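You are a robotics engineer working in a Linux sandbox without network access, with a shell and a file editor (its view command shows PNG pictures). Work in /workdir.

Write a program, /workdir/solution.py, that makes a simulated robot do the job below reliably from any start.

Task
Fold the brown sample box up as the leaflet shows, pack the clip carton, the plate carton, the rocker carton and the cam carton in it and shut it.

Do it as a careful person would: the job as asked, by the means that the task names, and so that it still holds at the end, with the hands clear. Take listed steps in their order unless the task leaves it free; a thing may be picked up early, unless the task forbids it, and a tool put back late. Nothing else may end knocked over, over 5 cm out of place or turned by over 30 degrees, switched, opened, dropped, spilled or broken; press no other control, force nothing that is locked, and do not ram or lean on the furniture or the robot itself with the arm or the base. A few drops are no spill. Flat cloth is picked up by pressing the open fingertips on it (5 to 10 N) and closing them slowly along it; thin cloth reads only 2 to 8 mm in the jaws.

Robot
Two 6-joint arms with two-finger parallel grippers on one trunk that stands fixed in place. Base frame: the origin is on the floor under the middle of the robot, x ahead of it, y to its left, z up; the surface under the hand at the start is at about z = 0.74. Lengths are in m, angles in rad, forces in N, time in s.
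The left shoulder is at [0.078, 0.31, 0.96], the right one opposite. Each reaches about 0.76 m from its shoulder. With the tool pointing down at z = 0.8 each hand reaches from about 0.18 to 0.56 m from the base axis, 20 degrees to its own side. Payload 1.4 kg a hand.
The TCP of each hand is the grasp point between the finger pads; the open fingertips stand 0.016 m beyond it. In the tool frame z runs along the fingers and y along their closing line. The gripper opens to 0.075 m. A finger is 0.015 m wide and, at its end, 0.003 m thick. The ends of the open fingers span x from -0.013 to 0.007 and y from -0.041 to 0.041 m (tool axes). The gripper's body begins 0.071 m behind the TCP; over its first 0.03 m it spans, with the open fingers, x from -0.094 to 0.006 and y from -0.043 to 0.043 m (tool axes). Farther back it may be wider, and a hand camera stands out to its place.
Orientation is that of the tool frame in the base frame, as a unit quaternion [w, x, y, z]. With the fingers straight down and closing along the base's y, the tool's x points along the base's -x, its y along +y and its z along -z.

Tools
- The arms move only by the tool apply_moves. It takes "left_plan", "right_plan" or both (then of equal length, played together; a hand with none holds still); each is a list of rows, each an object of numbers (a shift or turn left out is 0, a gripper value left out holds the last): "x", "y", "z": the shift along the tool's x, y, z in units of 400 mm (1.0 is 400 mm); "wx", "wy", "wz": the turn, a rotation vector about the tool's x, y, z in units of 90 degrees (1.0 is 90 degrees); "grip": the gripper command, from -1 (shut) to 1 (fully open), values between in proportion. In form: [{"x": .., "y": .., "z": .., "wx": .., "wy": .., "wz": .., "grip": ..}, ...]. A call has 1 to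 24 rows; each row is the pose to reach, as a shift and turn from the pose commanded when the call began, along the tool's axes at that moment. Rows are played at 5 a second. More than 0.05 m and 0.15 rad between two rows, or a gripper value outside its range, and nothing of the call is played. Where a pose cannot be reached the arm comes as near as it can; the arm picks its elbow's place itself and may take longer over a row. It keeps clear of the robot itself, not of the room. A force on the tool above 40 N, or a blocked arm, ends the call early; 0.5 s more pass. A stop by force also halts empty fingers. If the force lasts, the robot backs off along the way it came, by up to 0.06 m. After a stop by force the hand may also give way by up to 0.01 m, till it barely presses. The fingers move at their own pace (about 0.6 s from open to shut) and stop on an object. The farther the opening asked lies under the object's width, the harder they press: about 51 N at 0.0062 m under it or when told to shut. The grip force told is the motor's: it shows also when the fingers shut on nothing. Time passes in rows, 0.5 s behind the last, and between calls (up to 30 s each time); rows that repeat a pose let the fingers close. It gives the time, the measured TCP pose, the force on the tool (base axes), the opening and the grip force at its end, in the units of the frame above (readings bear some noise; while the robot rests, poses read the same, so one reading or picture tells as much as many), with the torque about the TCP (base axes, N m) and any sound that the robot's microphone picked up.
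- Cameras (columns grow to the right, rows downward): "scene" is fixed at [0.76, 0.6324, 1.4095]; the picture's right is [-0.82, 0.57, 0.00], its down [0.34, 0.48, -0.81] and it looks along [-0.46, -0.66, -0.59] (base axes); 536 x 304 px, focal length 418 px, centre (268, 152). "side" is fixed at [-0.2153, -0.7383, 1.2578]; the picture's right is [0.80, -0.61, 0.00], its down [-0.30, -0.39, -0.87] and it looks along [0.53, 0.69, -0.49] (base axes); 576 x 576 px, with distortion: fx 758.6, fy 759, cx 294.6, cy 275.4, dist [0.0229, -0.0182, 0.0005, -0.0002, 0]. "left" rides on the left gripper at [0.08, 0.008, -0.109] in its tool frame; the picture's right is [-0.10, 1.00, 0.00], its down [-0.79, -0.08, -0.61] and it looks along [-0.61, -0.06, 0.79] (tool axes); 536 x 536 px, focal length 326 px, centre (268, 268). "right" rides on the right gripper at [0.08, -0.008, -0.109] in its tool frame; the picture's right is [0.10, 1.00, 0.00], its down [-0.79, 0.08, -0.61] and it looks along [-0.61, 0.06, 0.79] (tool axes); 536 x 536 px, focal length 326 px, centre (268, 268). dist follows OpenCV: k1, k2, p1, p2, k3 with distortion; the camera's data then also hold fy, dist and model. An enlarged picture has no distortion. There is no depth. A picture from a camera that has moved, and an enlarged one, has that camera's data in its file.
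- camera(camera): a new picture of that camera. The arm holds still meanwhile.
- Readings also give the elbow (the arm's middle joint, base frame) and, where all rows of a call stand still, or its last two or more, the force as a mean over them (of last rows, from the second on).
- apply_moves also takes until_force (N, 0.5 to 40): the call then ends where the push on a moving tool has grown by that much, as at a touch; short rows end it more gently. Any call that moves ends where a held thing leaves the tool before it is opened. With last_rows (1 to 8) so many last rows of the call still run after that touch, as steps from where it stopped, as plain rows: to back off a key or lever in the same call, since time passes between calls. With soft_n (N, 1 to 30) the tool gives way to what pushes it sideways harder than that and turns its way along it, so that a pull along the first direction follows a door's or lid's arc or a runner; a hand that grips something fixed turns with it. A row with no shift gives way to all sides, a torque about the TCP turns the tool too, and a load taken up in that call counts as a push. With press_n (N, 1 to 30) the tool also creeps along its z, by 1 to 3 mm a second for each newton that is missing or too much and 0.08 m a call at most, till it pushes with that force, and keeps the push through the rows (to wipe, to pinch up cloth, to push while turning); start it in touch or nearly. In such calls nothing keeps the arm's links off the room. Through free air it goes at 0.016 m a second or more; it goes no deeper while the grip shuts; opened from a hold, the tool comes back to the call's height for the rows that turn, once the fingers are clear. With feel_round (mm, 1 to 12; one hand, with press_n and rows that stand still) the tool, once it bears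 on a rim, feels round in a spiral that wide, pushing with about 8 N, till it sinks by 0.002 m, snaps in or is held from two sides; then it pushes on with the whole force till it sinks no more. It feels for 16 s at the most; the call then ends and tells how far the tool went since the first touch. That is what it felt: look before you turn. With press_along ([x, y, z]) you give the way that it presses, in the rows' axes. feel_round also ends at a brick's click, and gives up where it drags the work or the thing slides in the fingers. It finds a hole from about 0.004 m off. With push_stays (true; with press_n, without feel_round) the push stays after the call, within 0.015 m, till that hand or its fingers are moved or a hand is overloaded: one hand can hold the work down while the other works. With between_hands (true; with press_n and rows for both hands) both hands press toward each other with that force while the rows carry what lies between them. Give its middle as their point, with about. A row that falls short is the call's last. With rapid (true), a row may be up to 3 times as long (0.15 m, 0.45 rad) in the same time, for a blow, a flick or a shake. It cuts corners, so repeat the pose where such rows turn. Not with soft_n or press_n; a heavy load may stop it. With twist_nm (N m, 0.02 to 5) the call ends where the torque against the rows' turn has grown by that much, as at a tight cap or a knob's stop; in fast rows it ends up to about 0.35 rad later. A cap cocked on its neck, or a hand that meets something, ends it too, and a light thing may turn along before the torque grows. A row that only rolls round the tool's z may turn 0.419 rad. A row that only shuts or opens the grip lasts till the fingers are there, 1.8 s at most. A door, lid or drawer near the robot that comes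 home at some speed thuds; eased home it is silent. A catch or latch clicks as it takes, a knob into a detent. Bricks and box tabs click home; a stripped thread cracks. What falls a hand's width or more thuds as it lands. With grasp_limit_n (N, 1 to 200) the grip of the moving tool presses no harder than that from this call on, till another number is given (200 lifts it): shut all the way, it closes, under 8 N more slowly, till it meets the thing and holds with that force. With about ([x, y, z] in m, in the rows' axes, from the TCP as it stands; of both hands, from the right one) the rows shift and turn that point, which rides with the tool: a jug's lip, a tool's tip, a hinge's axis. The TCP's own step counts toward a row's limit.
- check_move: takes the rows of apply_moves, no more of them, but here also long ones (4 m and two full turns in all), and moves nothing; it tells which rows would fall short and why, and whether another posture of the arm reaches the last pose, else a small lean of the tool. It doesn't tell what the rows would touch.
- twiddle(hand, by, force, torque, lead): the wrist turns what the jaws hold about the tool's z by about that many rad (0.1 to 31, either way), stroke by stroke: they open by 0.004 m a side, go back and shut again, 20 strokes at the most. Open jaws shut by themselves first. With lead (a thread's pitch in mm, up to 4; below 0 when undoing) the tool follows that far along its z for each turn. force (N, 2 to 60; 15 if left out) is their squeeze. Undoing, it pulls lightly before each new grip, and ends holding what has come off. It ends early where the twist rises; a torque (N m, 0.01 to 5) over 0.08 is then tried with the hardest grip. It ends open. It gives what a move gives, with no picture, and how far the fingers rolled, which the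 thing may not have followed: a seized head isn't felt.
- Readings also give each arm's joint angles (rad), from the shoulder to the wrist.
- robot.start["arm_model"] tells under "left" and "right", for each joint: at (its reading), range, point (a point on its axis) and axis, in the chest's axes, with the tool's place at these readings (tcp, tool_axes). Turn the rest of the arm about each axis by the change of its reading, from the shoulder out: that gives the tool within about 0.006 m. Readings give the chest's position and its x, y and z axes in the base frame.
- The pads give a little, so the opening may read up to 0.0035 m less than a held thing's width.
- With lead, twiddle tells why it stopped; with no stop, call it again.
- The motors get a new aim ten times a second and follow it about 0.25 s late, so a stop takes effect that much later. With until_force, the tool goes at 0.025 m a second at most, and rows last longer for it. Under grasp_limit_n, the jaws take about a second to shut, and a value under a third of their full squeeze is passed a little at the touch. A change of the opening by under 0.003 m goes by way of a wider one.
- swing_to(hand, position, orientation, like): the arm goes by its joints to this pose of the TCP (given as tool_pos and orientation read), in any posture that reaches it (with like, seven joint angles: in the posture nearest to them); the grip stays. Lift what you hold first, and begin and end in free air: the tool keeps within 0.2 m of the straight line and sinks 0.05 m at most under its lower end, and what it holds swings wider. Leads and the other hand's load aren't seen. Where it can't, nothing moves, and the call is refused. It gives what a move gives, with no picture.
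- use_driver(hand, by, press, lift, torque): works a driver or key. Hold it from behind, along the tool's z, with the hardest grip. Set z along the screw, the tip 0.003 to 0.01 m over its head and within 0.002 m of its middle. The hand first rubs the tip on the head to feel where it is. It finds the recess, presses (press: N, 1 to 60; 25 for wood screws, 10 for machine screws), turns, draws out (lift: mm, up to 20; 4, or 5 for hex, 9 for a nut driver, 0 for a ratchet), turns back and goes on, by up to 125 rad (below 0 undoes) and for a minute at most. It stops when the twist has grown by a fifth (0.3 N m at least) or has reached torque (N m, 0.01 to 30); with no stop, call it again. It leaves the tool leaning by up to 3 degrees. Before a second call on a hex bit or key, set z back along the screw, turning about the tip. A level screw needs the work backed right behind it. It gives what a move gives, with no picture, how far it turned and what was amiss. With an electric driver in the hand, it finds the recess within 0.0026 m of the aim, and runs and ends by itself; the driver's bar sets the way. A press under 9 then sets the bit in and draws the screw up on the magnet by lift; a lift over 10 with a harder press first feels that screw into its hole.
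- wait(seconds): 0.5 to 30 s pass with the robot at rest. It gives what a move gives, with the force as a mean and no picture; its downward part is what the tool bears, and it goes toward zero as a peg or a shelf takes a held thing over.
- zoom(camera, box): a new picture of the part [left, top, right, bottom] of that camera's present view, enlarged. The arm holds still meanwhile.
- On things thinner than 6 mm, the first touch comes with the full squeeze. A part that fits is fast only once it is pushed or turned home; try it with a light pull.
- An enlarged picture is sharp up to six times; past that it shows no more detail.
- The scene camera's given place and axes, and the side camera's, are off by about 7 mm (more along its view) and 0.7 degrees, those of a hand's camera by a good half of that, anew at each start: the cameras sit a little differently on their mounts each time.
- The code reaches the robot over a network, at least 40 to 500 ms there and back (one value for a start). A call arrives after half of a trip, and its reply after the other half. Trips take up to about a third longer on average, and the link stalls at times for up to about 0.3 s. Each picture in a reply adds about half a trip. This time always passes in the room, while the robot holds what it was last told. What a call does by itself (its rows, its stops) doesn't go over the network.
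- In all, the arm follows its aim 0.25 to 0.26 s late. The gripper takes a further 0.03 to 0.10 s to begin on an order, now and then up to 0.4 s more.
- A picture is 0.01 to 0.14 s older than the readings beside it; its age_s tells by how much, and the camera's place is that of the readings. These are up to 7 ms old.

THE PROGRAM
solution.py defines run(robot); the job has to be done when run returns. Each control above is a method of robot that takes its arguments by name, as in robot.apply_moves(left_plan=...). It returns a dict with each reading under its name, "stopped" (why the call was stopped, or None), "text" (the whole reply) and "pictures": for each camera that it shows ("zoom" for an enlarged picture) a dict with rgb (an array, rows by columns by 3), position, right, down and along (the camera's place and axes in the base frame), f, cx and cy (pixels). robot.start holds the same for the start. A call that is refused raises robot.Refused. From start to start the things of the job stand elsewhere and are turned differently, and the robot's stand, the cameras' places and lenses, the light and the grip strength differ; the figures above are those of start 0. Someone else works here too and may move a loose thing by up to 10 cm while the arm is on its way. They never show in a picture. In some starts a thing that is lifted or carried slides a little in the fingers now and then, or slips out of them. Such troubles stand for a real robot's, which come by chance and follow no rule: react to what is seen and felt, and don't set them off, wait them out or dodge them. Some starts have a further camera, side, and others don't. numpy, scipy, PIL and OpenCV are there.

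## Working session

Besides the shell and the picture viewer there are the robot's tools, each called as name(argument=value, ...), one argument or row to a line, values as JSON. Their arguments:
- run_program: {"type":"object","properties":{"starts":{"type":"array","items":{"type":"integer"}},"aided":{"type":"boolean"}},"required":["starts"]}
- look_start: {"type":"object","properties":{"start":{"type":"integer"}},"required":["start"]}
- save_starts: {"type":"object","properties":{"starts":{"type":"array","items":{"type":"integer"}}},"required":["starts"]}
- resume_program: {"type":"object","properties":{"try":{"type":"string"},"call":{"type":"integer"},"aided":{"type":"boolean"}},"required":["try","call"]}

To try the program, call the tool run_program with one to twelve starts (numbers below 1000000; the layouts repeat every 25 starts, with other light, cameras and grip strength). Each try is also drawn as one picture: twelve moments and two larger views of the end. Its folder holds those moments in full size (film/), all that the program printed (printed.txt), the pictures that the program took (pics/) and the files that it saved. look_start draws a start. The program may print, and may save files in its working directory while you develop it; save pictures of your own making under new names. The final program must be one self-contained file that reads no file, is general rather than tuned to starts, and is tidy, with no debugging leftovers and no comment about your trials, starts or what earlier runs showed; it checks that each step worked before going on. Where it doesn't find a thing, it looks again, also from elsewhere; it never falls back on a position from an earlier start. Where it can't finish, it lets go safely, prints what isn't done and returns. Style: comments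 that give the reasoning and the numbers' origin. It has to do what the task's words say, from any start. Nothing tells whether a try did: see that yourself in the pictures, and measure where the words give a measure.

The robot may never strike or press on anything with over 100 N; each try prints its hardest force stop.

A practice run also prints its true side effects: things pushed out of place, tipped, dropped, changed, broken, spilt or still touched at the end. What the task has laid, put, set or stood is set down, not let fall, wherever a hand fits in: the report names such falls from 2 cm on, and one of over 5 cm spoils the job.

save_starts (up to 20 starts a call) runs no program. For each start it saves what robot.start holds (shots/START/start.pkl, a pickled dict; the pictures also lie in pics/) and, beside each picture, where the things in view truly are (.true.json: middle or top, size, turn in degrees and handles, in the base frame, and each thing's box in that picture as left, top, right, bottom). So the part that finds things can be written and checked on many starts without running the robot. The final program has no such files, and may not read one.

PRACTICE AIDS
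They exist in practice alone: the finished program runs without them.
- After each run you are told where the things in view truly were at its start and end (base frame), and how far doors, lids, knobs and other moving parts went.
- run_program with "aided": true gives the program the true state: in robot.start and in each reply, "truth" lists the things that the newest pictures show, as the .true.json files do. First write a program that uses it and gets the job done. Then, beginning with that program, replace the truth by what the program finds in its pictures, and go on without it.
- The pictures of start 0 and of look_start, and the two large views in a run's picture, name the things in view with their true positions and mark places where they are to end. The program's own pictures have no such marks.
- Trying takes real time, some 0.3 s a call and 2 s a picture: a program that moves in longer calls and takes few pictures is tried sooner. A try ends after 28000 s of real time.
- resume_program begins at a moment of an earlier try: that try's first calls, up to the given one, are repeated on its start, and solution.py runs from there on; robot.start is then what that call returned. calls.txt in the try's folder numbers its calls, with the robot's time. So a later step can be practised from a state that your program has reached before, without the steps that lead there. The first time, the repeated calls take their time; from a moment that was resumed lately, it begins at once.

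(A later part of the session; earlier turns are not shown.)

View /workdir/v/m.png

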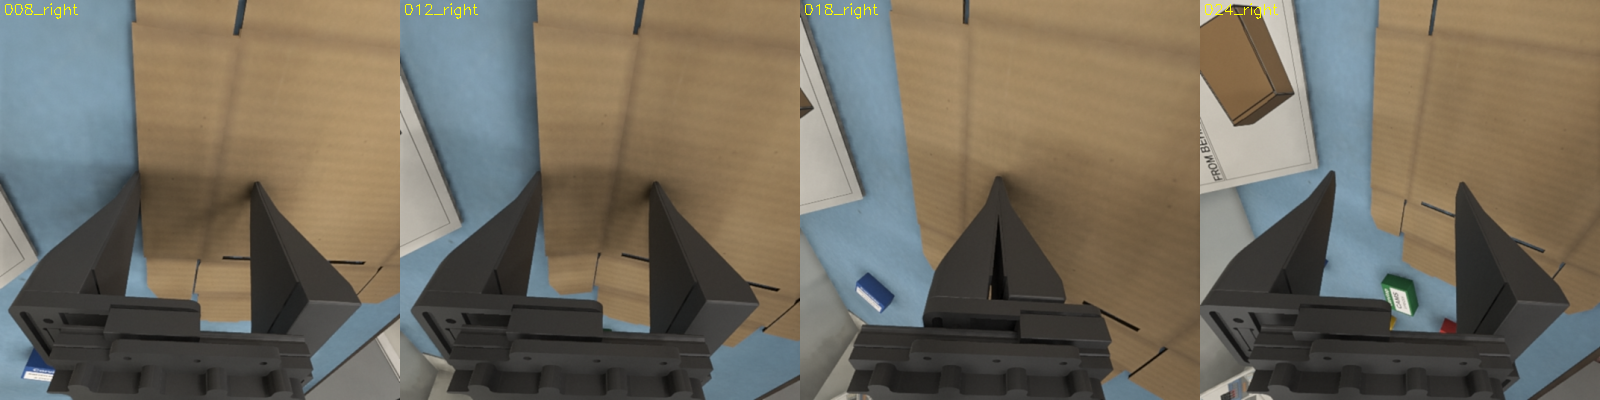

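```bash
cd /workdir && ls && ls exp src runs && cat mk.sh last.sh && cat src/00_head.py src/10_kin.py
```

```text
__pycache__
cal11.pkl
exp
last.sh
mk.sh
mont.py
pics
runs
shots
solution.py
src
start0
t0.py
t1.py
t2.py
t3.py
t4.py
t5.py
t6.py
t7.py
v
exp:
arm0.py
cal11.py
e1.py
e2.py
e3.py
e4.py
e5.py
e6.py
fit0.py

runs:
003_start11
004_start17
005_start11
006_start11
007_start17
008_start11
009_start11
010_start11
011_start11
012_start11
013_start11
014_start11
015_start11

src:
00_head.py
10_kin.py
#!/bin/bash
cat "$@" > /workdir/solution.py && python3 -m py_compile /workdir/solution.py
#!/bin/bash
ls -d /workdir/runs/* | sort -t/ -k4 -n | tail -${1:-1}
import math

import cv2
import numpy as np
from scipy import ndimage, optimize
from scipy.spatial.transform import Rotation

MM = 1e-3
DEG = math.pi / 180
X, Y, Z = np.eye(3)


# ---------------------------------------------------------------- poses (4 x 4 matrices)

def unit(v):
    v = np.asarray(v, float)
    return v / np.linalg.norm(v)


def rot(vector):
    """Rotation matrix of a rotation vector."""
    return cv2.Rodrigues(np.asarray(vector, float))[0]


def rotvec(R):
    return Rotation.from_matrix(R).as_rotvec()


def pose(R=np.eye(3), p=(0, 0, 0)):
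    T = np.eye(4)
    T[:3, :3], T[:3, 3] = R, p
    return T


def inv(T):
    return pose(T[:3, :3].T, -T[:3, :3].T @ T[:3, 3])


def apply(T, points):
    return np.asarray(points, float) @ T[:3, :3].T + T[:3, 3]


def blend(A, B, t):
    """The pose a fraction t of the way from A to B."""
    turn = rotvec(A[:3, :3].T @ B[:3, :3])
    return pose(A[:3, :3] @ rot(t * turn), A[:3, 3] + t * (B[:3, 3] - A[:3, 3]))


def gap(A, B):
    """Distance and angle between two poses."""
    cos = (np.trace(A[:3, :3].T @ B[:3, :3]) - 1) / 2
    return np.linalg.norm(A[:3, 3] - B[:3, 3]), math.acos(min(1.0, max(-1.0, cos)))


def wrap(angle, period=2 * math.pi):
    return (angle + period / 2) % period - period / 2


# ---------------------------------------------------------------- arm kinematics

# Link sizes, worked out from robot.start["arm_model"]; both arms are built alike.
SHOULDER_OUT, UPPER_ARM, WRIST_LINK = 0.02, 0.264, 0.074
FOREARM, FOREARM_KINK = math.hypot(0.245, 0.06), math.atan2(0.06, 0.245)
WRIST_TO_TCP = np.array([0.044, 0.0, 0.1663])
ARM_BASE = {"left": np.array([0.06, 0.3, 0.96]), "right": np.array([0.06, -0.3, 0.96])}
JOINT_LOW = np.array([-2.583, -1.536, 0.035, -1.536, -1.536, -2.059])
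JOINT_HIGH = np.array([2.583, 2.059, 3.054, 1.536, 1.536, 2.059])


def chain(side, q):
    """Points on the six joints' axes, those axes, and the tool's pose.

    The joints are counted the same way for both arms: yaw, shoulder, elbow, wrist pitch,
    wrist sideways (0 is straight) and roll.
    """
    c, s = math.cos(q[0]), math.sin(q[0])
    out, across = np.array([c, s, 0.0]), np.array([-s, c, 0.0])

    def lean(angle):
        return math.sin(angle) * out + math.cos(angle) * Z

    shoulder = ARM_BASE[side] + SHOULDER_OUT * out
    elbow = shoulder + UPPER_ARM * lean(q[1])
    wrist = elbow + FOREARM * lean(q[1] + q[2] - FOREARM_KINK)
    pitch = q[1] + q[2] + q[3]
    link, x0 = lean(pitch), lean(pitch + math.pi / 2)
    knuckle = wrist + WRIST_LINK * link
    z = math.cos(q[4]) * link - math.sin(q[4]) * across
    y0 = math.cos(q[4]) * across + math.sin(q[4]) * link
    x = math.cos(q[5]) * x0 + math.sin(q[5]) * y0
    y = math.cos(q[5]) * y0 - math.sin(q[5]) * x0
    R = np.array([x, y, z]).T
    points = np.array([ARM_BASE[side], shoulder, elbow, wrist, knuckle, knuckle])
    axes = np.array([Z, across, across, across, x0, z])
    return points, axes, pose(R, knuckle + R @ WRIST_TO_TCP)


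def joints_for(side, T):
    """Joint angles for a tool pose (elbow up), and the least room to a limit (rad; < 0: out of reach)."""
    R = T[:3, :3]
    knuckle = T[:3, 3] - R @ WRIST_TO_TCP - ARM_BASE[side]
    yaw = math.atan2(knuckle[1], knuckle[0])
    c, s = math.cos(yaw), math.sin(yaw)
    out, across = np.array([c, s, 0.0]), np.array([-s, c, 0.0])
    z = R[:, 2]
    sideways = math.asin(min(1.0, max(-1.0, -z @ across)))
    pitch = math.atan2(z @ out, z[2]) % (2 * math.pi)
    x0 = math.cos(pitch) * out - math.sin(pitch) * Z
    roll = math.atan2(-R[:, 1] @ x0, R[:, 0] @ x0)
    r = knuckle @ out - SHOULDER_OUT - WRIST_LINK * math.sin(pitch)
    h = knuckle[2] - WRIST_LINK * math.cos(pitch)
    cos = (r * r + h * h - UPPER_ARM ** 2 - FOREARM ** 2) / (2 * UPPER_ARM * FOREARM)
    bend = math.acos(min(1.0, max(-1.0, cos)))
    lift = math.atan2(r, h) - math.atan2(FOREARM * math.sin(bend), UPPER_ARM + FOREARM * math.cos(bend))
    q = np.array([yaw, lift, bend + FOREARM_KINK, pitch - lift - bend - FOREARM_KINK, sideways, roll])
    return q, min((q - JOINT_LOW).min(), (JOINT_HIGH - q).min(), 1 - cos)
```

```bash
cd /workdir && cat exp/arm0.py exp/cal11.py exp/e6.py
```

```text
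import pickle, time, os
LOG=open('log.txt','w')
def log(*a):
    print(*a,file=LOG); LOG.flush()
np.set_printoptions(precision=4,suppress=True,linewidth=200)
SIDES=('left','right')
class Rig:
    def __init__(s,robot):
        s.robot=robot; s.r=dict(robot.start); s.truth={}; s.take(robot.start); s.shots=[]
        s.cmd={h:s.read(h) for h in SIDES}
        if robot.start['time']==0:
            for h in SIDES: s.cmd[h][:3,:3]=np.diag([-1.,1,-1])
        s.grip={h:s.r[h+'_opening'] for h in SIDES}
    def take(s,r):
        s.r.update(r); s.last=r
        for t in r.get('truth',[]): s.truth[t['name'].replace('brown sample box','').strip()]=dict(t,t=s.r['time'])
        if r.get('stopped'): log('  stopped:',r['stopped'][:150])
        for l in r['text'].split('\n'):
            if not l.startswith(('left_','right_','time','chest','taken','left joints','right joints')) and 'times; it has' not in l: log('  NOTE',l[:250])
    def read(s,h):
        q=list(s.r[h+'_orientation']); return pose(Rotation.from_quat(q[1:]+q[:1]).as_matrix(),s.r[h+'_tool_pos'])
    def angles(s):
        return {k:v['now'] for k,v in s.truth.items() if 'now' in v and v['t']==s.r['time'] and abs(v['now'])>0.5}
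    def play(s,paths,**kw):
        """paths: {hand:[(T,grip),...]}"""
        n=max(len(p) for p in paths.values())
        for i in range(0,n,24):
            args={}
            for h,p in paths.items():
                p=(p+[p[-1]]*n)[:n][i:i+24]; rows=[]
                for T,g in p:
                    D=inv(s.cmd[h])@T; w=rotvec(D[:3,:3])/(math.pi/2); d=D[:3,3]/0.4
                    rows.append(dict(zip(('x','y','z','wx','wy','wz','grip'),map(float,[*d,*w,np.clip(g/0.0375-1,-1,1)]))))
                args[h+'_plan']=rows
            r=s.robot.apply_moves(**args,**kw); s.take(r)
            for h,p in paths.items():
                p=(p+[p[-1]]*n)[:n][i:i+24]
                if r['stopped']:
                    pts=[s.cmd[h]]+[T for T,g in p]; now=s.read(h)
                    c=[blend(a,b,t) for a,b in zip(pts,pts[1:]) for t in np.linspace(0,1,21)]
                    s.cmd[h]=min(c,key=lambda T:gap(T,now)[0]**2+(0.1*gap(T,now)[1])**2)
                else: s.cmd[h]=p[-1][0].copy()
                s.grip[h]=p[-1][1]
            if r['stopped']: return False
        return True
    def path(s,h,way,step=0.03,turn=0.12):
        A,g0=s.cmd[h],s.grip[h]; out=[]
        for w in way:
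            B,g=w if isinstance(w,tuple) else (w,g0)
            d,a=gap(A,B); n=max(1,int(math.ceil(max(d/step,a/turn,abs(g-g0)/step/2))))
            out+=[(blend(A,B,(i+1)/n),g0+(g-g0)*(i+1)/n) for i in range(n)]; A,g0=B,g
        m=min(joints_for(h,T)[1] for T,g in out)
        if m<0: log('  OUT OF REACH',h,m)
        return out
    def go(s,h,*way,step=0.03,turn=0.12,**kw):
        return s.play({h:s.path(h,way,step,turn)},**kw)
    def pic(s,cam,tag=''):
        r=s.robot.camera(camera=cam); s.take(r); c=r['pictures'][cam]
        s.shots.append(dict(cam=cam,tag=tag,pic=c,r={k:v for k,v in s.r.items() if k!='pictures'},cmd={h:s.cmd[h].copy() for h in SIDES},truth=dict(s.truth))); return c
    def zoom(s,cam,p,size,tag=''):
        c=s.robot.start['pictures'].get(cam) if cam in('scene','side') else None
        if c is None: c=s.pic(cam); s.robot.start['pictures'][cam]=c
        d=np.array([c['right'],c['down'],c['along']])@(np.array(p)-c['position']); u,v=c['cx']+c['f']*d[0]/d[2],c['cy']+c['f']*d[1]/d[2]
        H,W=c['rgb'].shape[:2]; b=min(H/2,c['f']*size/2/d[2]); a=b*W/H
        u=np.clip(u,a,W-a); v=np.clip(v,b,H-b)
        r=s.robot.zoom(camera=cam,box=[int(u-a),int(v-b),int(u+a),int(v+b)]); s.take(r); c=r['pictures']['zoom']
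        s.shots.append(dict(cam=cam,tag=tag,pic=c,r={k:v for k,v in s.r.items() if k!='pictures'},cmd={h:s.cmd[h].copy() for h in SIDES},truth=dict(s.truth))); return c
    def save(s): pickle.dump(s.shots,open('shots.pkl','wb'))
def hand(p,yaw=0,tilt=(0,0),tip=(0,0,0)):
    """yaw deg about z; tilt: fingers point toward this horizontal vector (deg)"""
    R=rot(np.cross(-Z,[tilt[0]*DEG,tilt[1]*DEG,0]))@rot(Z*yaw*DEG)@np.diag([-1.,1,-1])
    return pose(R,np.array(p)-R@np.array(tip))
def run(robot):
    g=Rig(robot)
    try: main(g)
    finally: g.save()
CAL={}
CAL['right']=np.array([[-0.00667, 0.00341, 0.00741, -0.03146, -0.0174, -0.00304], [0.00431, 0.00395, -0.0009, 0.00081, -0.00256, 1e-05], [-0.0, 0.00093, 0.00176, 0.01045, 0.02442, 0.01477], [-0.00533, -0.02322, -0.00143, 0.0182, -0.00344, -0.00181]])
CAL['left']=np.array([[-0.00205, 0.00605, -0.00735, -0.0382, 0.00592, 0.00877], [0.00263, -0.00604, 0.00625, 0.00097, 0.00325, -0.00866], [-0.0, 0.00048, 0.00011, 0.00603, 0.00978, 0.03429], [0.00192, -0.01548, -0.00291, 0.00386, 0.00479, -0.00152]])
def grav(h,q):
    P,A,T=chain(h,q)
    ms=[(1.47,(P[1]+P[2])/2,2),(0.98,(P[2]+P[3])/2,3),(0.47,(P[3]+P[4])/2,4),(0.40,P[4],5),(0.7,apply(T,[-0.035,0,-0.095]),6)]
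    return np.array([sum(m*9.81*np.cross(c-P[j],-Z)@A[j] for m,c,n in ms if j<n) for j in range(6)])
def true_of(h,T):
    p=CAL[h]; q=joints_for(h,T)[0]
    return pose(rot(p[3,:3]),p[3,3:])@chain(h,q+p[0]+p[2]*grav(h,q))[2]
def cmd_of(h,T):
    C=T
    for i in range(3): C=C@inv(true_of(h,C))@T
    return C
B=pose(rot(Z*-0.8*DEG),[0.326,-0.135,0.740])
def H(h,p,yaw=0,tilt=(0,0),tip=(0,0,16),g=None,F=None):
    T=cmd_of(h,B@hand(np.array(p)*MM,yaw,tilt,np.array(tip)*MM))
    if F is not None:
        q=joints_for(h,T)[0]; P,A,_=chain(h,q); tau=np.cross(A,apply(T,np.array(tip)*MM)-P)@(B[:3,:3]@np.array(F,float))
        T=chain(h,q+tau/KP)[2]
    return T if g is None else (T,g*MM)
def state(g,h,tag=''):
    T=inv(B)@true_of(h,g.read(h)); b=g.truth['']
    log(tag,'tip',(apply(T,[0,0,0.016])*1000).round(1),'open',g.r[h+'_opening'],g.r[h+'_gripper_force'],'F',g.r[h+'_contact_force'],'box',(apply(inv(B),b['centre'])*1000).round(0),b['yaw'],b['tilt'],g.angles())
def rebox(g):
    t=g.truth; b=t['']; B[:2,3]=b['centre'][:2]; B[:3,:3]=rot(Z*(b['yaw']-180)*DEG)
KP=np.array([80,80,80,10,10,10.])
def stiff(g,h):
    T=g.read(h); q=joints_for(h,T)[0]; P,A,_=chain(h,q); tau=-np.cross(A,T[:3,3]-P)@g.r[h+'_contact_force']-A@g.r[h+'_wrist_torque']
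    dq=joints_for(h,g.cmd[h])[0]-q; log('   tau',tau.round(2),'dq',(dq*1000).round(0),'k',(tau/dq).round(0))
def C(h,T,loads=(),g=None):
    """T: true tool pose in box frame (m); loads: [(point in tool frame mm, force in box frame)]"""
    T=cmd_of(h,B@T)
    if loads:
        q=joints_for(h,T)[0]; P,A,_=chain(h,q)
        tau=sum(np.cross(A,apply(T,np.array(p)*MM)-P)@(B[:3,:3]@np.array(F,float)) for p,F in loads)
        T=chain(h,q+tau/KP)[2]
    return T if g is None else (T,g*MM)
PAN={'left side':((76.5,0),X,45),'right side':((-76.5,0),-X,45),'left lid wing':((72.3,-200),X,37),'right lid wing':((-72.3,-200),-X,37),'lid flap':((0,-264.5),-Y,36.5),'inner wall':((0,121.5),Y,49)}
def ang(g,n): return g.truth[n]['now'] if n in g.truth and g.truth[n]['t']==g.r['time'] else None
def jaw(name,sense,phi,d,gr,z=3):
    c,o,L=PAN[name]; cl=o*math.cos(phi*DEG)+Z*math.sin(phi*DEG); zz=o*math.sin(phi*DEG)-Z*math.cos(phi*DEG); y=sense*cl
    R=np.array([np.cross(y,zz),y,zz]).T
    return pose(R,(np.array([*c,z])-d*o+cl*gr/2-16*zz)*MM)
def brief(g,h,name,tag):
    b=g.truth['']; log(' ',tag,name,ang(g,name),'open',g.r[h+'_opening'],g.r[h+'_gripper_force'],'F',g.r[h+'_contact_force'],'box',(apply(inv(B),b['centre'])*1000).round(0),b['yaw'],b['tilt'])
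def drag(g,h,at,yaw,move,turn=0):
    def P(p,z,N,t=0): return C(h,hand(np.array([*p,z])*MM,yaw+t,tip=(0,0,0.016)),[((0,0,16),-N*Z)],70)
    at=np.array(at)
    g.go(h,P(at,80,0),P(at,15,0)); g.go(h,P(at,3,0),P(at,3,5),P(at+move,3,5,turn),P(at+move,3,5,turn),P(at+move,3,0,turn),P(at+move,40,0,turn),step=0.008,turn=0.05); brief(g,h,'','drag'); rebox(g)
def cycle(g,h,name,sense,th0,F,N,phi1,step,No=6):
    c,o,L=PAN[name]; s=L*math.sin(th0*DEG); d=75-4-L*math.cos(th0*DEG)
    def P(phi,d,gr,N=0,No=0,z=3,c=None): return C(h,jaw(name,sense,phi,d,gr,z),[((0,-sense*gr/2,16),-N*Z),((0,sense*gr/2,16),-No*Z)],gr if c is None else c)
    g.go(h,P(-2.3,d,75,z=s+25)); g.pic(h)
    g.go(h,P(-2.3,d,75),P(-2.3,d,75,N,No),step=0.008)
    g.play({h:[P(-2.3,d-2,71,N,No,c=0)]*4},grasp_limit_n=F); brief(g,h,name,'pinched')
    rows=[]
    for phi in np.arange(-2.3+step,phi1+.1,step):
        b=math.asin(np.clip((s+d*math.sin(phi*DEG))/L,-1,1)); gr=L*math.cos(b)+d*math.cos(phi*DEG)
        rows.append(P(phi,d-2,gr,N,c=0))
    g.play({h:rows}); brief(g,h,name,f'F{F} N{N} step{step} phi{phi:.0f} expect {phi+b/DEG:.0f} {gr:.0f}')
    g.go(h,P(phi,d-2,gr,z=5,c=0),P(phi,d-2,75,z=8),step=0.015)
    g.go(h,P(0,d,75,z=70)); brief(g,h,name,'released'); rebox(g)
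def main(g):
    h='right'
    drag(g,h,(0,-60),0,(55,20))
    for name,sense,F,N,step in (('left side',-1,20,25,5),('right side',1,14,22,6),('left lid wing',1,20,25,2),('right lid wing',-1,26,25,5),('lid flap',-1,20,15,5)):
        cycle(g,h,name,sense,0,F,N,35,step)
        cycle(g,h,name,sense,ang(g,name) or 0,F,N,30 if (ang(g,name) or 0)<20 else 20,step)
```

```bash
cd /workdir && cat exp/fit0.py mont.py; cat exp/t6.py
```

```text
HALF=np.array([(0,170.5),(25,170.5),(27,173.5),(57,173.5),(59,170.5),(70.5,170.5),(73.2,128.5),(73.2,121.5),(78,121.5),(78,82),(76.5,76.5),(76.5,73.5),(79.6,73.5),(79.6,131.5),(110,131.5),(119.5,110.6),(119.5,73.5),(121.5,73.5),(121.5,-73.5),(119.5,-73.5),(119.5,-105.5),(110,-125),(79.6,-125),(79.6,-73.5),(76.5,-73.5),(76.5,-121.5),(72.3,-121.5),(72.3,-128),(80.5,-129.7),(87.7,-134.8),(94,-142),(102,-155.5),(109.3,-168.5),(109.3,-243.3),(72.3,-257.3),(72.3,-264.5),(67.3,-264.5),(55.7,-301),(0,-301)])*MM
OUT=np.vstack([HALF,HALF[-2:0:-1]*[-1,1]])
def edge_samples(poly,step=0.004):
    P=[];N=[]
    for a,b in zip(poly,np.roll(poly,-1,0)):
        L=np.linalg.norm(b-a)
        if L<0.006: continue
        n=int(L/step); d=(b-a)/L
        for t in (np.arange(n)+.5)/n: P.append([*(a+t*(b-a)),0]); N.append([-d[1],d[0],0])
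    return np.array(P),np.array(N)
EP,EN=edge_samples(OUT)
free=np.array([cv2.pointPolygonTest((OUT*1000).astype(np.float32),tuple(((p+0.006*n)[:2]*1000).tolist()),False)<0 for p,n in zip(EP,EN)])
for sg in (1,-1):
    sl=np.array([(23.5,68.1),(60.2,68.1),(60.2,72.4),(23.5,72.4)])*MM*[sg,1]
    p,n=edge_samples(sl[::sg]); EP=np.vstack([EP,p]); EN=np.vstack([EN,n]); free=np.r_[free,np.zeros(len(p),bool)]
def campose(c):
    R=np.array([c['right'],c['down'],c['along']]).T; u,_,v=np.linalg.svd(R); return pose(u@v,c['position'])
def proj(c,T,p):
    d=apply(inv(T),p); return np.c_[c['cx']-.5+c['f']*d[:,0]/d[:,2],c['cy']-.5+c['f']*d[:,1]/d[:,2]],d[:,2]
def nudge(T,x): return T@pose(rot(x[:3]),x[3:])
def fitcam(c,T,B):
    im=cv2.GaussianBlur(c['rgb'].astype(np.float32),(0,0),0.7); ch=(im[...,0]-im[...,2])/(im[...,0]+im[...,2]+40); H,W=ch.shape
    P=apply(B,EP); N=EN@B[:3,:3].T; Tg=np.cross(Z,N)
    for rad in (45,30,18,10,5,3,2):
        uv,z=proj(c,T,P); t=proj(c,T,P+Tg*MM)[0]-uv; n=np.c_[t[:,1],-t[:,0]]; n/=np.linalg.norm(n,axis=1)[:,None]; n*=np.sign(((proj(c,T,P+N*MM)[0]-uv)*n).sum(1))[:,None]
        ok=(z>0.05)&(uv.min(1)>3)&(uv[:,0]<W-4)&(uv[:,1]<H-4)&(free|(rad<=3))
        s=np.arange(-rad-5,rad+5.1,0.5); q=uv[ok,None]+s[None,:,None]*n[ok,None]
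        f=ndimage.map_coordinates(ch,[q[...,1],q[...,0]],order=1,cval=0); r=ndimage.map_coordinates(im[...,0]-0.5*im[...,2],[q[...,1],q[...,0]],order=1,mode='nearest')
        i=np.arange(10,len(s)-10); g=(r[:,i-1]-r[:,i+1])/(np.abs(r[:,i-6])+10); sc=g*(f[:,i-8]>0.12)*((f[:,i+10]<0.0)|~free[ok,None])
        k=sc.argmax(1); good=(sc.max(1)>0.12)&(k>0)&(k<len(i)-1); k=np.clip(k,1,len(i)-2); a=np.arange(len(k))
        off=s[i[k]]+0.25*(g[a,k-1]-g[a,k+1])/np.minimum(g[a,k-1]-2*g[a,k]+g[a,k+1],-1e-3)
        Pm=P[ok][good]; nm=n[ok][good]; m=uv[ok][good]+off[good,None]*nm
        res=optimize.least_squares(lambda x:np.r_[((proj(c,nudge(T,x),Pm)[0]-m)*nm).sum(1),x[:3]*rad,x[3:]*rad*20],np.zeros(6),loss='soft_l1',f_scale=rad/8,x_scale=0.01)
        T=nudge(T,res.x)
    return T,np.median(np.abs(res.fun)),len(m),(Pm,nm,m)
import sys,glob,cv2,numpy as np,os
d=sorted(glob.glob('runs/'+(sys.argv[1] if len(sys.argv)>1 and sys.argv[1]!='-' else '')+'*'),key=lambda s:int(s[5:].split('_')[0]))[-1]
pat=sys.argv[2] if len(sys.argv)>2 else ''
fs=[f for f in sorted(glob.glob(d+'/pics/*'+pat+'.png')) if '/000_' not in f]
if len(sys.argv)>3: fs=eval('fs['+sys.argv[3]+']') if ':' in sys.argv[3] else [fs[int(i)] for i in sys.argv[3].split(',')]
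w=int(sys.argv[4]) if len(sys.argv)>4 else 400; n=min(len(fs),1608//w)
ims=[]
for f in fs:
    im=cv2.imread(f); im=cv2.resize(im,(w,im.shape[0]*w//im.shape[1]),interpolation=cv2.INTER_AREA); cv2.putText(im,os.path.basename(f)[:-4],(3,14),0,.5,(0,255,255),1); ims.append(im)
h=max(i.shape[0] for i in ims); ims=[np.pad(i,((0,h-i.shape[0]),(0,0),(0,0))) for i in ims]; ims+=[ims[0]*0]*(-len(ims)%n)
cv2.imwrite('v/m.png',np.vstack([np.hstack(ims[i:i+n]) for i in range(0,len(ims),n)])); print(d,len(fs))cat: exp/t6.py: No such file or directory
```

```bash
cd /workdir && sed -i "s/def ang(g,n): return g.truth\[n\]\['now'\]/def ang(g,n): return g.truth[n].get('now')/; s/P(at,3,5),P(at+move,3,5,turn),P(at+move,3,5,turn)/P(at,3,9),P(at+move,3,9,turn),P(at+move,3,9,turn)/" exp/cal11.py && ./mk.sh src/00_head.py src/10_kin.py exp/arm0.py exp/cal11.py exp/e6.py; cat t6.py; cat t5.py
```

```text
for f in ('src/00_head.py','src/10_kin.py','exp/fit0.py'): exec(open(f).read())
import pickle,sys
np.set_printoptions(precision=2,suppress=True,linewidth=200)
O=pickle.load(open('cal11.pkl','rb'))
def grav(h,q):
    P,A,T=chain(h,q)
    ms=[(1.47,(P[1]+P[2])/2,2),(0.98,(P[2]+P[3])/2,3),(0.47,(P[3]+P[4])/2,4),(0.40,P[4],5),(0.7,apply(T,[-0.035,0,-0.095]),6)]
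    return np.array([sum(m*9.81*np.cross(c-P[j],-Z)@A[j] for m,c,n in ms if j<n) for j in range(6)])
for h in ('right','left'):
    D=[o for o in O if o[0]==h]
    A=np.vstack([np.c_[o[1][:3,:3],np.eye(3)] for o in D]); b=np.concatenate([o[2][:3,3]-o[1][:3,3] for o in D])
    x=np.linalg.lstsq(A,b,rcond=None)[0]; print(h,'mount, world bias',x*1000,'res',np.std(A@x-b)*1000)
    print(' rot spread',np.std([rotvec(o[1][:3,:3].T@o[2][:3,:3]) for o in D],0)/DEG)
    M=pose(Rotation.from_matrix([o[1][:3,:3].T@o[2][:3,:3] for o in D]).mean().as_matrix(),x[:3])
    Q=[joints_for(h,o[1])[0] for o in D]; G=[grav(h,q) for q in Q]; 
    dq=np.sign(np.diff(np.array([Q[0]]+Q),axis=0))
    for name,use in [('off',[0,1]),('off+flex',[0,1,2]),('off+flex+base',[0,1,2,3]),('+gravsign',[0,1,2,3,4]),('+dir',[0,1,2,3,5]),('+scale',[0,1,2,3,6]),('all',range(7))]:
        m=np.zeros((7,6)); m[list(use)]=1
        def res(p):
            p=p.reshape(7,6)*m; r=[]
            for o,q,g,d in zip(D,Q,G,dq):
                T=pose(rot(p[3,:3]),p[3,3:])@chain(h,q+p[0]+p[2]*g+p[4]*np.tanh(g/0.03)+p[5]*d+p[6]*q)[2]@nudge(M,p[1])
                E=o[3]@inv(T); pt=np.array([0.326,-0.1,0.743])
                r.append(np.r_[rotvec(E[:3,:3])*100,(apply(E,pt)-pt)*1000])
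            return np.r_[np.ravel(r),p.ravel()*10]
        s=optimize.least_squares(res,np.zeros(42)); r=s.fun[:-42].reshape(-1,6)
        print(name,r.std(0)); 
        if name in('off+flex','+gravsign','all'): print((s.x.reshape(7,6)*1000)[list(use)])
    m=np.zeros((7,6)); m[[0,1,2,3]]=1
    s=optimize.least_squares(res,np.zeros(42)); print("CAL['%s']=np.array(%s)"%(h,s.x.reshape(7,6)[:4].round(5).tolist()))
for f in ('src/00_head.py','src/10_kin.py','exp/fit0.py'): exec(open(f).read())
import pickle,sys
np.set_printoptions(precision=2,suppress=True,linewidth=200)
S=[s for s in pickle.load(open('runs/006_start11/shots.pkl','rb')) if s['tag']=='cal']
B=pose(rot(Z*-0.8*DEG),[0.326,-0.135,0.743]); out=[]
for s in S:
    c=s['pic']; h=s['cam']; T0=campose(c); T,e,n,obs=fitcam(c,T0,B)
    q=s['r'][h+'_orientation']; Tr=pose(Rotation.from_quat(q[1:]+q[:1]).as_matrix(),s['r'][h+'_tool_pos'])
    M=inv(Tr)@T0; Tt=T@inv(M); D=inv(Tr)@Tt
    print(h,n,round(e,2),'mount',M[:3,3]*1000,'q',joints_for(h,Tr)[0],'tcp err',(Tt[:3,3]-Tr[:3,3])*1000,'rot(tool)',rotvec(D[:3,:3])/DEG)
    out.append((h,Tr,T0,T,e,n,obs,c,s['cmd'][h]))
pickle.dump(out,open('cal11.pkl','wb'))
```

run_program(
  starts=[11],
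  aided=true,
)

```text
start 11: the program ran to its end; ended at 142 s after 73 calls; force stops 1, the hardest at 40 N; side effects: none; picture: runs/016_start11/film.png
truly, at the start (base frame, m): brown sample box middle [0.326, -0.135, 0.741], turned 179.0 degrees; clip carton middle [0.424, 0.205, 0.75], turned -6.0 degrees; brown sample box inside top [0.326, -0.136, 0.743], turned 179.0 degrees; plate carton middle [0.568, 0.138, 0.75], turned 155.0 degrees; rocker carton middle [0.296, 0.133, 0.75], turned -175.0 degrees; cam carton middle [0.393, 0.101, 0.75], turned -72.0 degrees; brown sample box right front ear middle [0.228, -0.032, 0.741], turned to -0.0 degrees (shut 90.0, open 0.0); rocker middle [0.405, 0.303, 0.747], turned -84.0 degrees; brown sample box front wall middle [0.327, -0.035, 0.741], turned to -0.0 degrees (shut 90.0, open 0.0); brown sample box wall top middle [0.328, -0.01, 0.741], turned to -0.0 degrees (shut 90.0, open 0.0); dimmer knob middle [0.33, 0.35, 0.747], turned -90.0 degrees; brown sample box right side middle [0.227, -0.134, 0.741], turned to 0.0 degrees (shut 90.0, open 0.0); brown sample box inner wall middle [0.328, 0.016, 0.741], turned to 0.0 degrees (shut 90.0, open 0.0); rocker middle [0.405, 0.359, 0.747], turned -94.0 degrees; lamp lens middle [0.33, 0.41, 0.746], turned -90.0 degrees; rocker middle [0.405, 0.415, 0.747], turned -87.0 degrees
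truly, at the end (base frame, m): brown sample box middle [0.343, -0.126, 0.742], turned 179.0 degrees; clip carton middle [0.424, 0.205, 0.75], turned -6.0 degrees; brown sample box inside top [0.343, -0.127, 0.743], turned 179.0 degrees; plate carton middle [0.568, 0.138, 0.75], turned 155.0 degrees; rocker carton middle [0.296, 0.133, 0.75], turned -175.0 degrees; cam carton middle [0.393, 0.101, 0.75], turned -72.0 degrees; brown sample box lid flap middle [0.337, -0.408, 0.741], turned to 0.0 degrees (shut 90.0, open 0.0); brown sample box lid middle [0.339, -0.319, 0.741], turned to 0.0 degrees (shut 90.0, open 0.0); brown sample box left lid wing middle [0.428, -0.324, 0.742], turned to 0.1 degrees (shut 90.0, open 0.0); brown sample box right lid wing middle [0.25, -0.32, 0.741], turned to 0.0 degrees (shut 90.0, open 0.0); rocker middle [0.405, 0.303, 0.747], turned -84.0 degrees; dimmer knob middle [0.33, 0.35, 0.747], turned -90.0 degrees; brown sample box back wall middle [0.341, -0.225, 0.742], turned to -0.0 degrees (shut 90.0, open 0.0); rocker middle [0.405, 0.359, 0.747], turned -94.0 degrees; brown sample box left back ear middle [0.44, -0.226, 0.742], turned to 0.4 degrees (shut 90.0, open 0.0); brown sample box right back ear middle [0.242, -0.222, 0.742], turned to 0.2 degrees (shut 90.0, open 0.0)
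truly, parts that move: brown sample box right front ear turns from 90 (shut) to 0 (open) degrees: -0 at the start, -0 to -0 on the way, 0 at the end; brown sample box front wall turns from 90 (shut) to 0 (open) degrees: -0 at the start, -0 to 0.2 on the way, 0.2 at the end; brown sample box wall top turns from 90 (shut) to 0 (open) degrees: -0 at the start, -0 to -0 on the way, 0 at the end; brown sample box right side turns from 90 (shut) to 0 (open) degrees: 0 at the start, 0 to 0.2 on the way, 0.2 at the end; brown sample box inner wall turns from 90 (shut) to 0 (open) degrees: 0 at the start, 0 to 0 on the way, 0 at the end; brown sample box back wall turns from 90 (shut) to 0 (open) degrees: -0 at the start, -0 to 0.1 on the way, -0 at the end; brown sample box left back ear turns from 90 (shut) to 0 (open) degrees: 0 at the start, 0 to 0.4 on the way, 0.4 at the end; brown sample box right back ear turns from 90 (shut) to 0 (open) degrees: 0 at the start, 0 to 0.2 on the way, 0.2 at the end
```

View /workdir/start0/pics/000_side.png

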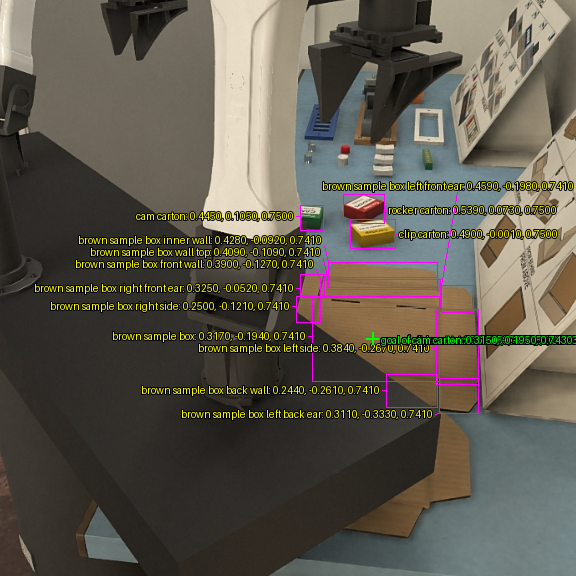

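```bash
cd /workdir && cat $(./last.sh)/log.txt | cut -c1-220; python3 mont.py - right 0:10 320
```

```text
  drag  None open 0.0705 0.1 F [0.6, 0.1, -3.0] box [30. 13.  1.] 178.0 0
  stopped: stopped in row 4 (right hand): the force on the tool passed its limit at 40 N (the readings are from after the stop); the commanded pose is now the me
  NOTE stops so far: 1, the hardest at 40 N
  NOTE stopped in row 4 (right hand): the force on the tool passed its limit at 40 N (the readings are from after the stop); the commanded pose is now the measured one
  pinched left side 0.3 open 0.0699 0.0 F [2.0, 0.9, 1.0] box [-1. -1.  1.] 178.0 0
  NOTE stops so far: 1, the hardest at 40 N
  F20 N25 step5 phi33 expect 51 65 left side 0.7 open 0.0423 0.1 F [2.5, 2.2, -1.2] box [-3. -2.  1.] 178.0 0
  NOTE stops so far: 1, the hardest at 40 N
  NOTE stops so far: 1, the hardest at 40 N
  released left side 0.7 open 0.0747 0.0 F [-6.7, -3.2, -1.4] box [-3. -2.  1.] 178.0 0
  NOTE stops so far: 1, the hardest at 40 N
  NOTE stops so far: 1, the hardest at 40 N
  NOTE stops so far: 1, the hardest at 40 N
  pinched left side 1.3 open 0.0543 0.6 F [-3.3, -1.3, 1.3] box [-5. -0.  1.] 179.0 0
  NOTE stops so far: 1, the hardest at 40 N
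  F20 N25 step5 phi28 expect 44 66 left side 1.2 open 0.0273 0.0 F [1.6, -0.1, 1.0] box [-10.  -2.   2.] 179.0 0
  NOTE stops so far: 1, the hardest at 40 N
  NOTE stops so far: 1, the hardest at 40 N
  released left side 1.2 open 0.075 0.0 F [-5.9, -4.7, -1.3] box [-10.  -2.   2.] 179.0 0
  NOTE stops so far: 1, the hardest at 40 N
  NOTE stops so far: 1, the hardest at 40 N
  NOTE stops so far: 1, the hardest at 40 N
  pinched right side 0.2 open 0.0618 0.1 F [0.6, 1.8, -0.7] box [0. 0. 2.] 179.0 0
  NOTE stops so far: 1, the hardest at 40 N
  F14 N22 step6 phi34 expect 52 64 right side 0.2 open 0.0315 0.1 F [2.8, 1.7, -2.2] box [0. 0. 2.] 179.0 0
  NOTE stops so far: 1, the hardest at 40 N
  NOTE stops so far: 1, the hardest at 40 N
  released right side 0.2 open 0.075 0.0 F [1.4, 1.5, -0.3] box [0. 0. 2.] 179.0 0
  NOTE stops so far: 1, the hardest at 40 N
  NOTE stops so far: 1, the hardest at 40 N
  NOTE stops so far: 1, the hardest at 40 N
  pinched right side 0.2 open 0.0567 0.1 F [-1.6, -1.4, 0.8] box [0. 0. 2.] 179.0 0
  NOTE stops so far: 1, the hardest at 40 N
  F14 N22 step6 phi28 expect 43 66 right side 0.2 open 0.03 0.1 F [-4.1, -2.1, 0.4] box [0. 0. 2.] 179.0 0
  NOTE stops so far: 1, the hardest at 40 N
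  NOTE stops so far: 1, the hardest at 40 N
  released right side 0.2 open 0.075 0.1 F [2.1, 1.5, -0.3] box [0. 0. 2.] 179.0 0
  NOTE stops so far: 1, the hardest at 40 N
  NOTE stops so far: 1, the hardest at 40 N
  NOTE stops so far: 1, the hardest at 40 N
  NOTE stops so far: 1, the hardest at 40 N
  pinched left lid wing 0.1 open 0.054 0.0 F [3.7, 0.5, -0.2] box [0. 0. 2.] 179.0 0
  NOTE stops so far: 1, the hardest at 40 N
  F20 N25 step2 phi34 expect 64 60 left lid wing 0.1 open 0.0 0.0 F [3.8, 0.7, -1.5] box [0. 0. 2.] 179.0 0
  NOTE stops so far: 1, the hardest at 40 N
  NOTE stops so far: 1, the hardest at 40 N
  released left lid wing 0.1 open 0.075 0.0 F [-4.7, 1.4, -0.3] box [0. 0. 2.] 179.0 0
  NOTE stops so far: 1, the hardest at 40 N
  NOTE stops so far: 1, the hardest at 40 N
  NOTE stops so far: 1, the hardest at 40 N
  pinched left lid wing 0.1 open 0.045 0.0 F [3.3, -0.7, -0.2] box [0. 0. 2.] 179.0 0
  NOTE stops so far: 1, the hardest at 40 N
  F20 N25 step2 phi30 expect 57 62 left lid wing 0.1 open 0.0006 0.1 F [2.4, 0.5, 0.0] box [0. 0. 2.] 179.0 0
  NOTE stops so far: 1, the hardest at 40 N
  NOTE stops so far: 1, the hardest at 40 N
  released left lid wing 0.1 open 0.075 0.1 F [-4.1, 0.8, -1.2] box [0. 0. 2.] 179.0 0
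  NOTE stops so far: 1, the hardest at 40 N
  NOTE stops so far: 1, the hardest at 40 N
  NOTE stops so far: 1, the hardest at 40 N
  pinched right lid wing 0.0 open 0.045 0.1 F [-2.0, 1.0, 0.1] box [0. 0. 2.] 179.0 0
  NOTE stops so far: 1, the hardest at 40 N
  F26 N25 step5 phi33 expect 62 61 right lid wing 0.0 open 0.0 31.1 F [-3.0, -0.1, 0.6] box [0. 0. 2.] 179.0 0
  NOTE stops so far: 1, the hardest at 40 N
  NOTE stops so far: 1, the hardest at 40 N
  released right lid wing 0.0 open 0.075 0.0 F [2.4, 0.8, 1.3] box [0. 0. 2.] 179.0 0
  NOTE stops so far: 1, the hardest at 40 N
  NOTE stops so far: 1, the hardest at 40 N
  NOTE stops so far: 1, the hardest at 40 N
  pinched right lid wing 0.0 open 0.045 0.0 F [0.3, -0.6, 0.0] box [0. 0. 2.] 179.0 0
  NOTE stops so far: 1, the hardest at 40 N
  F26 N25 step5 phi28 expect 53 64 right lid wing 0.0 open 0.0 31.4 F [-0.9, -0.3, -1.3] box [0. 0. 2.] 179.0 0
  NOTE stops so far: 1, the hardest at 40 N
  NOTE stops so far: 1, the hardest at 40 N
  released right lid wing 0.0 open 0.075 0.1 F [3.1, -0.6, 0.2] box [0. 0. 2.] 179.0 0
  NOTE stops so far: 1, the hardest at 40 N
  NOTE stops so far: 1, the hardest at 40 N
  NOTE stops so far: 1, the hardest at 40 N
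  pinched lid flap 0.0 open 0.057 0.0 F [3.4, -0.6, -0.8] box [0. 0. 2.] 179.0 0
  NOTE stops so far: 1, the hardest at 40 N
  F20 N15 step5 phi33 expect 63 60 lid flap 0.0 open 0.024 0.0 F [3.6, -1.0, -1.5] box [0. 0. 2.] 179.0 0
  NOTE stops so far: 1, the hardest at 40 N
  NOTE stops so far: 1, the hardest at 40 N
  released lid flap 0.0 open 0.075 0.0 F [-1.2, 0.4, -2.2] box [0. 0. 2.] 179.0 0
  NOTE stops so far: 1, the hardest at 40 N
  NOTE stops so far: 1, the hardest at 40 N
  NOTE stops so far: 1, the hardest at 40 N
  pinched lid flap 0.0 open 0.057 0.1 F [0.7, -0.8, 0.3] box [0. 0. 2.] 179.0 0
  NOTE stops so far: 1, the hardest at 40 N
  F20 N15 step5 phi28 expect 54 63 lid flap 0.0 open 0.021 0.0 F [0.8, 0.0, -0.4] box [0. 0. 2.] 179.0 0
  NOTE stops so far: 1, the hardest at 40 N
  NOTE stops so far: 1, the hardest at 40 N
  released lid flap 0.0 open 0.075 0.0 F [3.4, -1.4, -1.2] box [0. 0. 2.] 179.0 0
runs/016_start11 10
```

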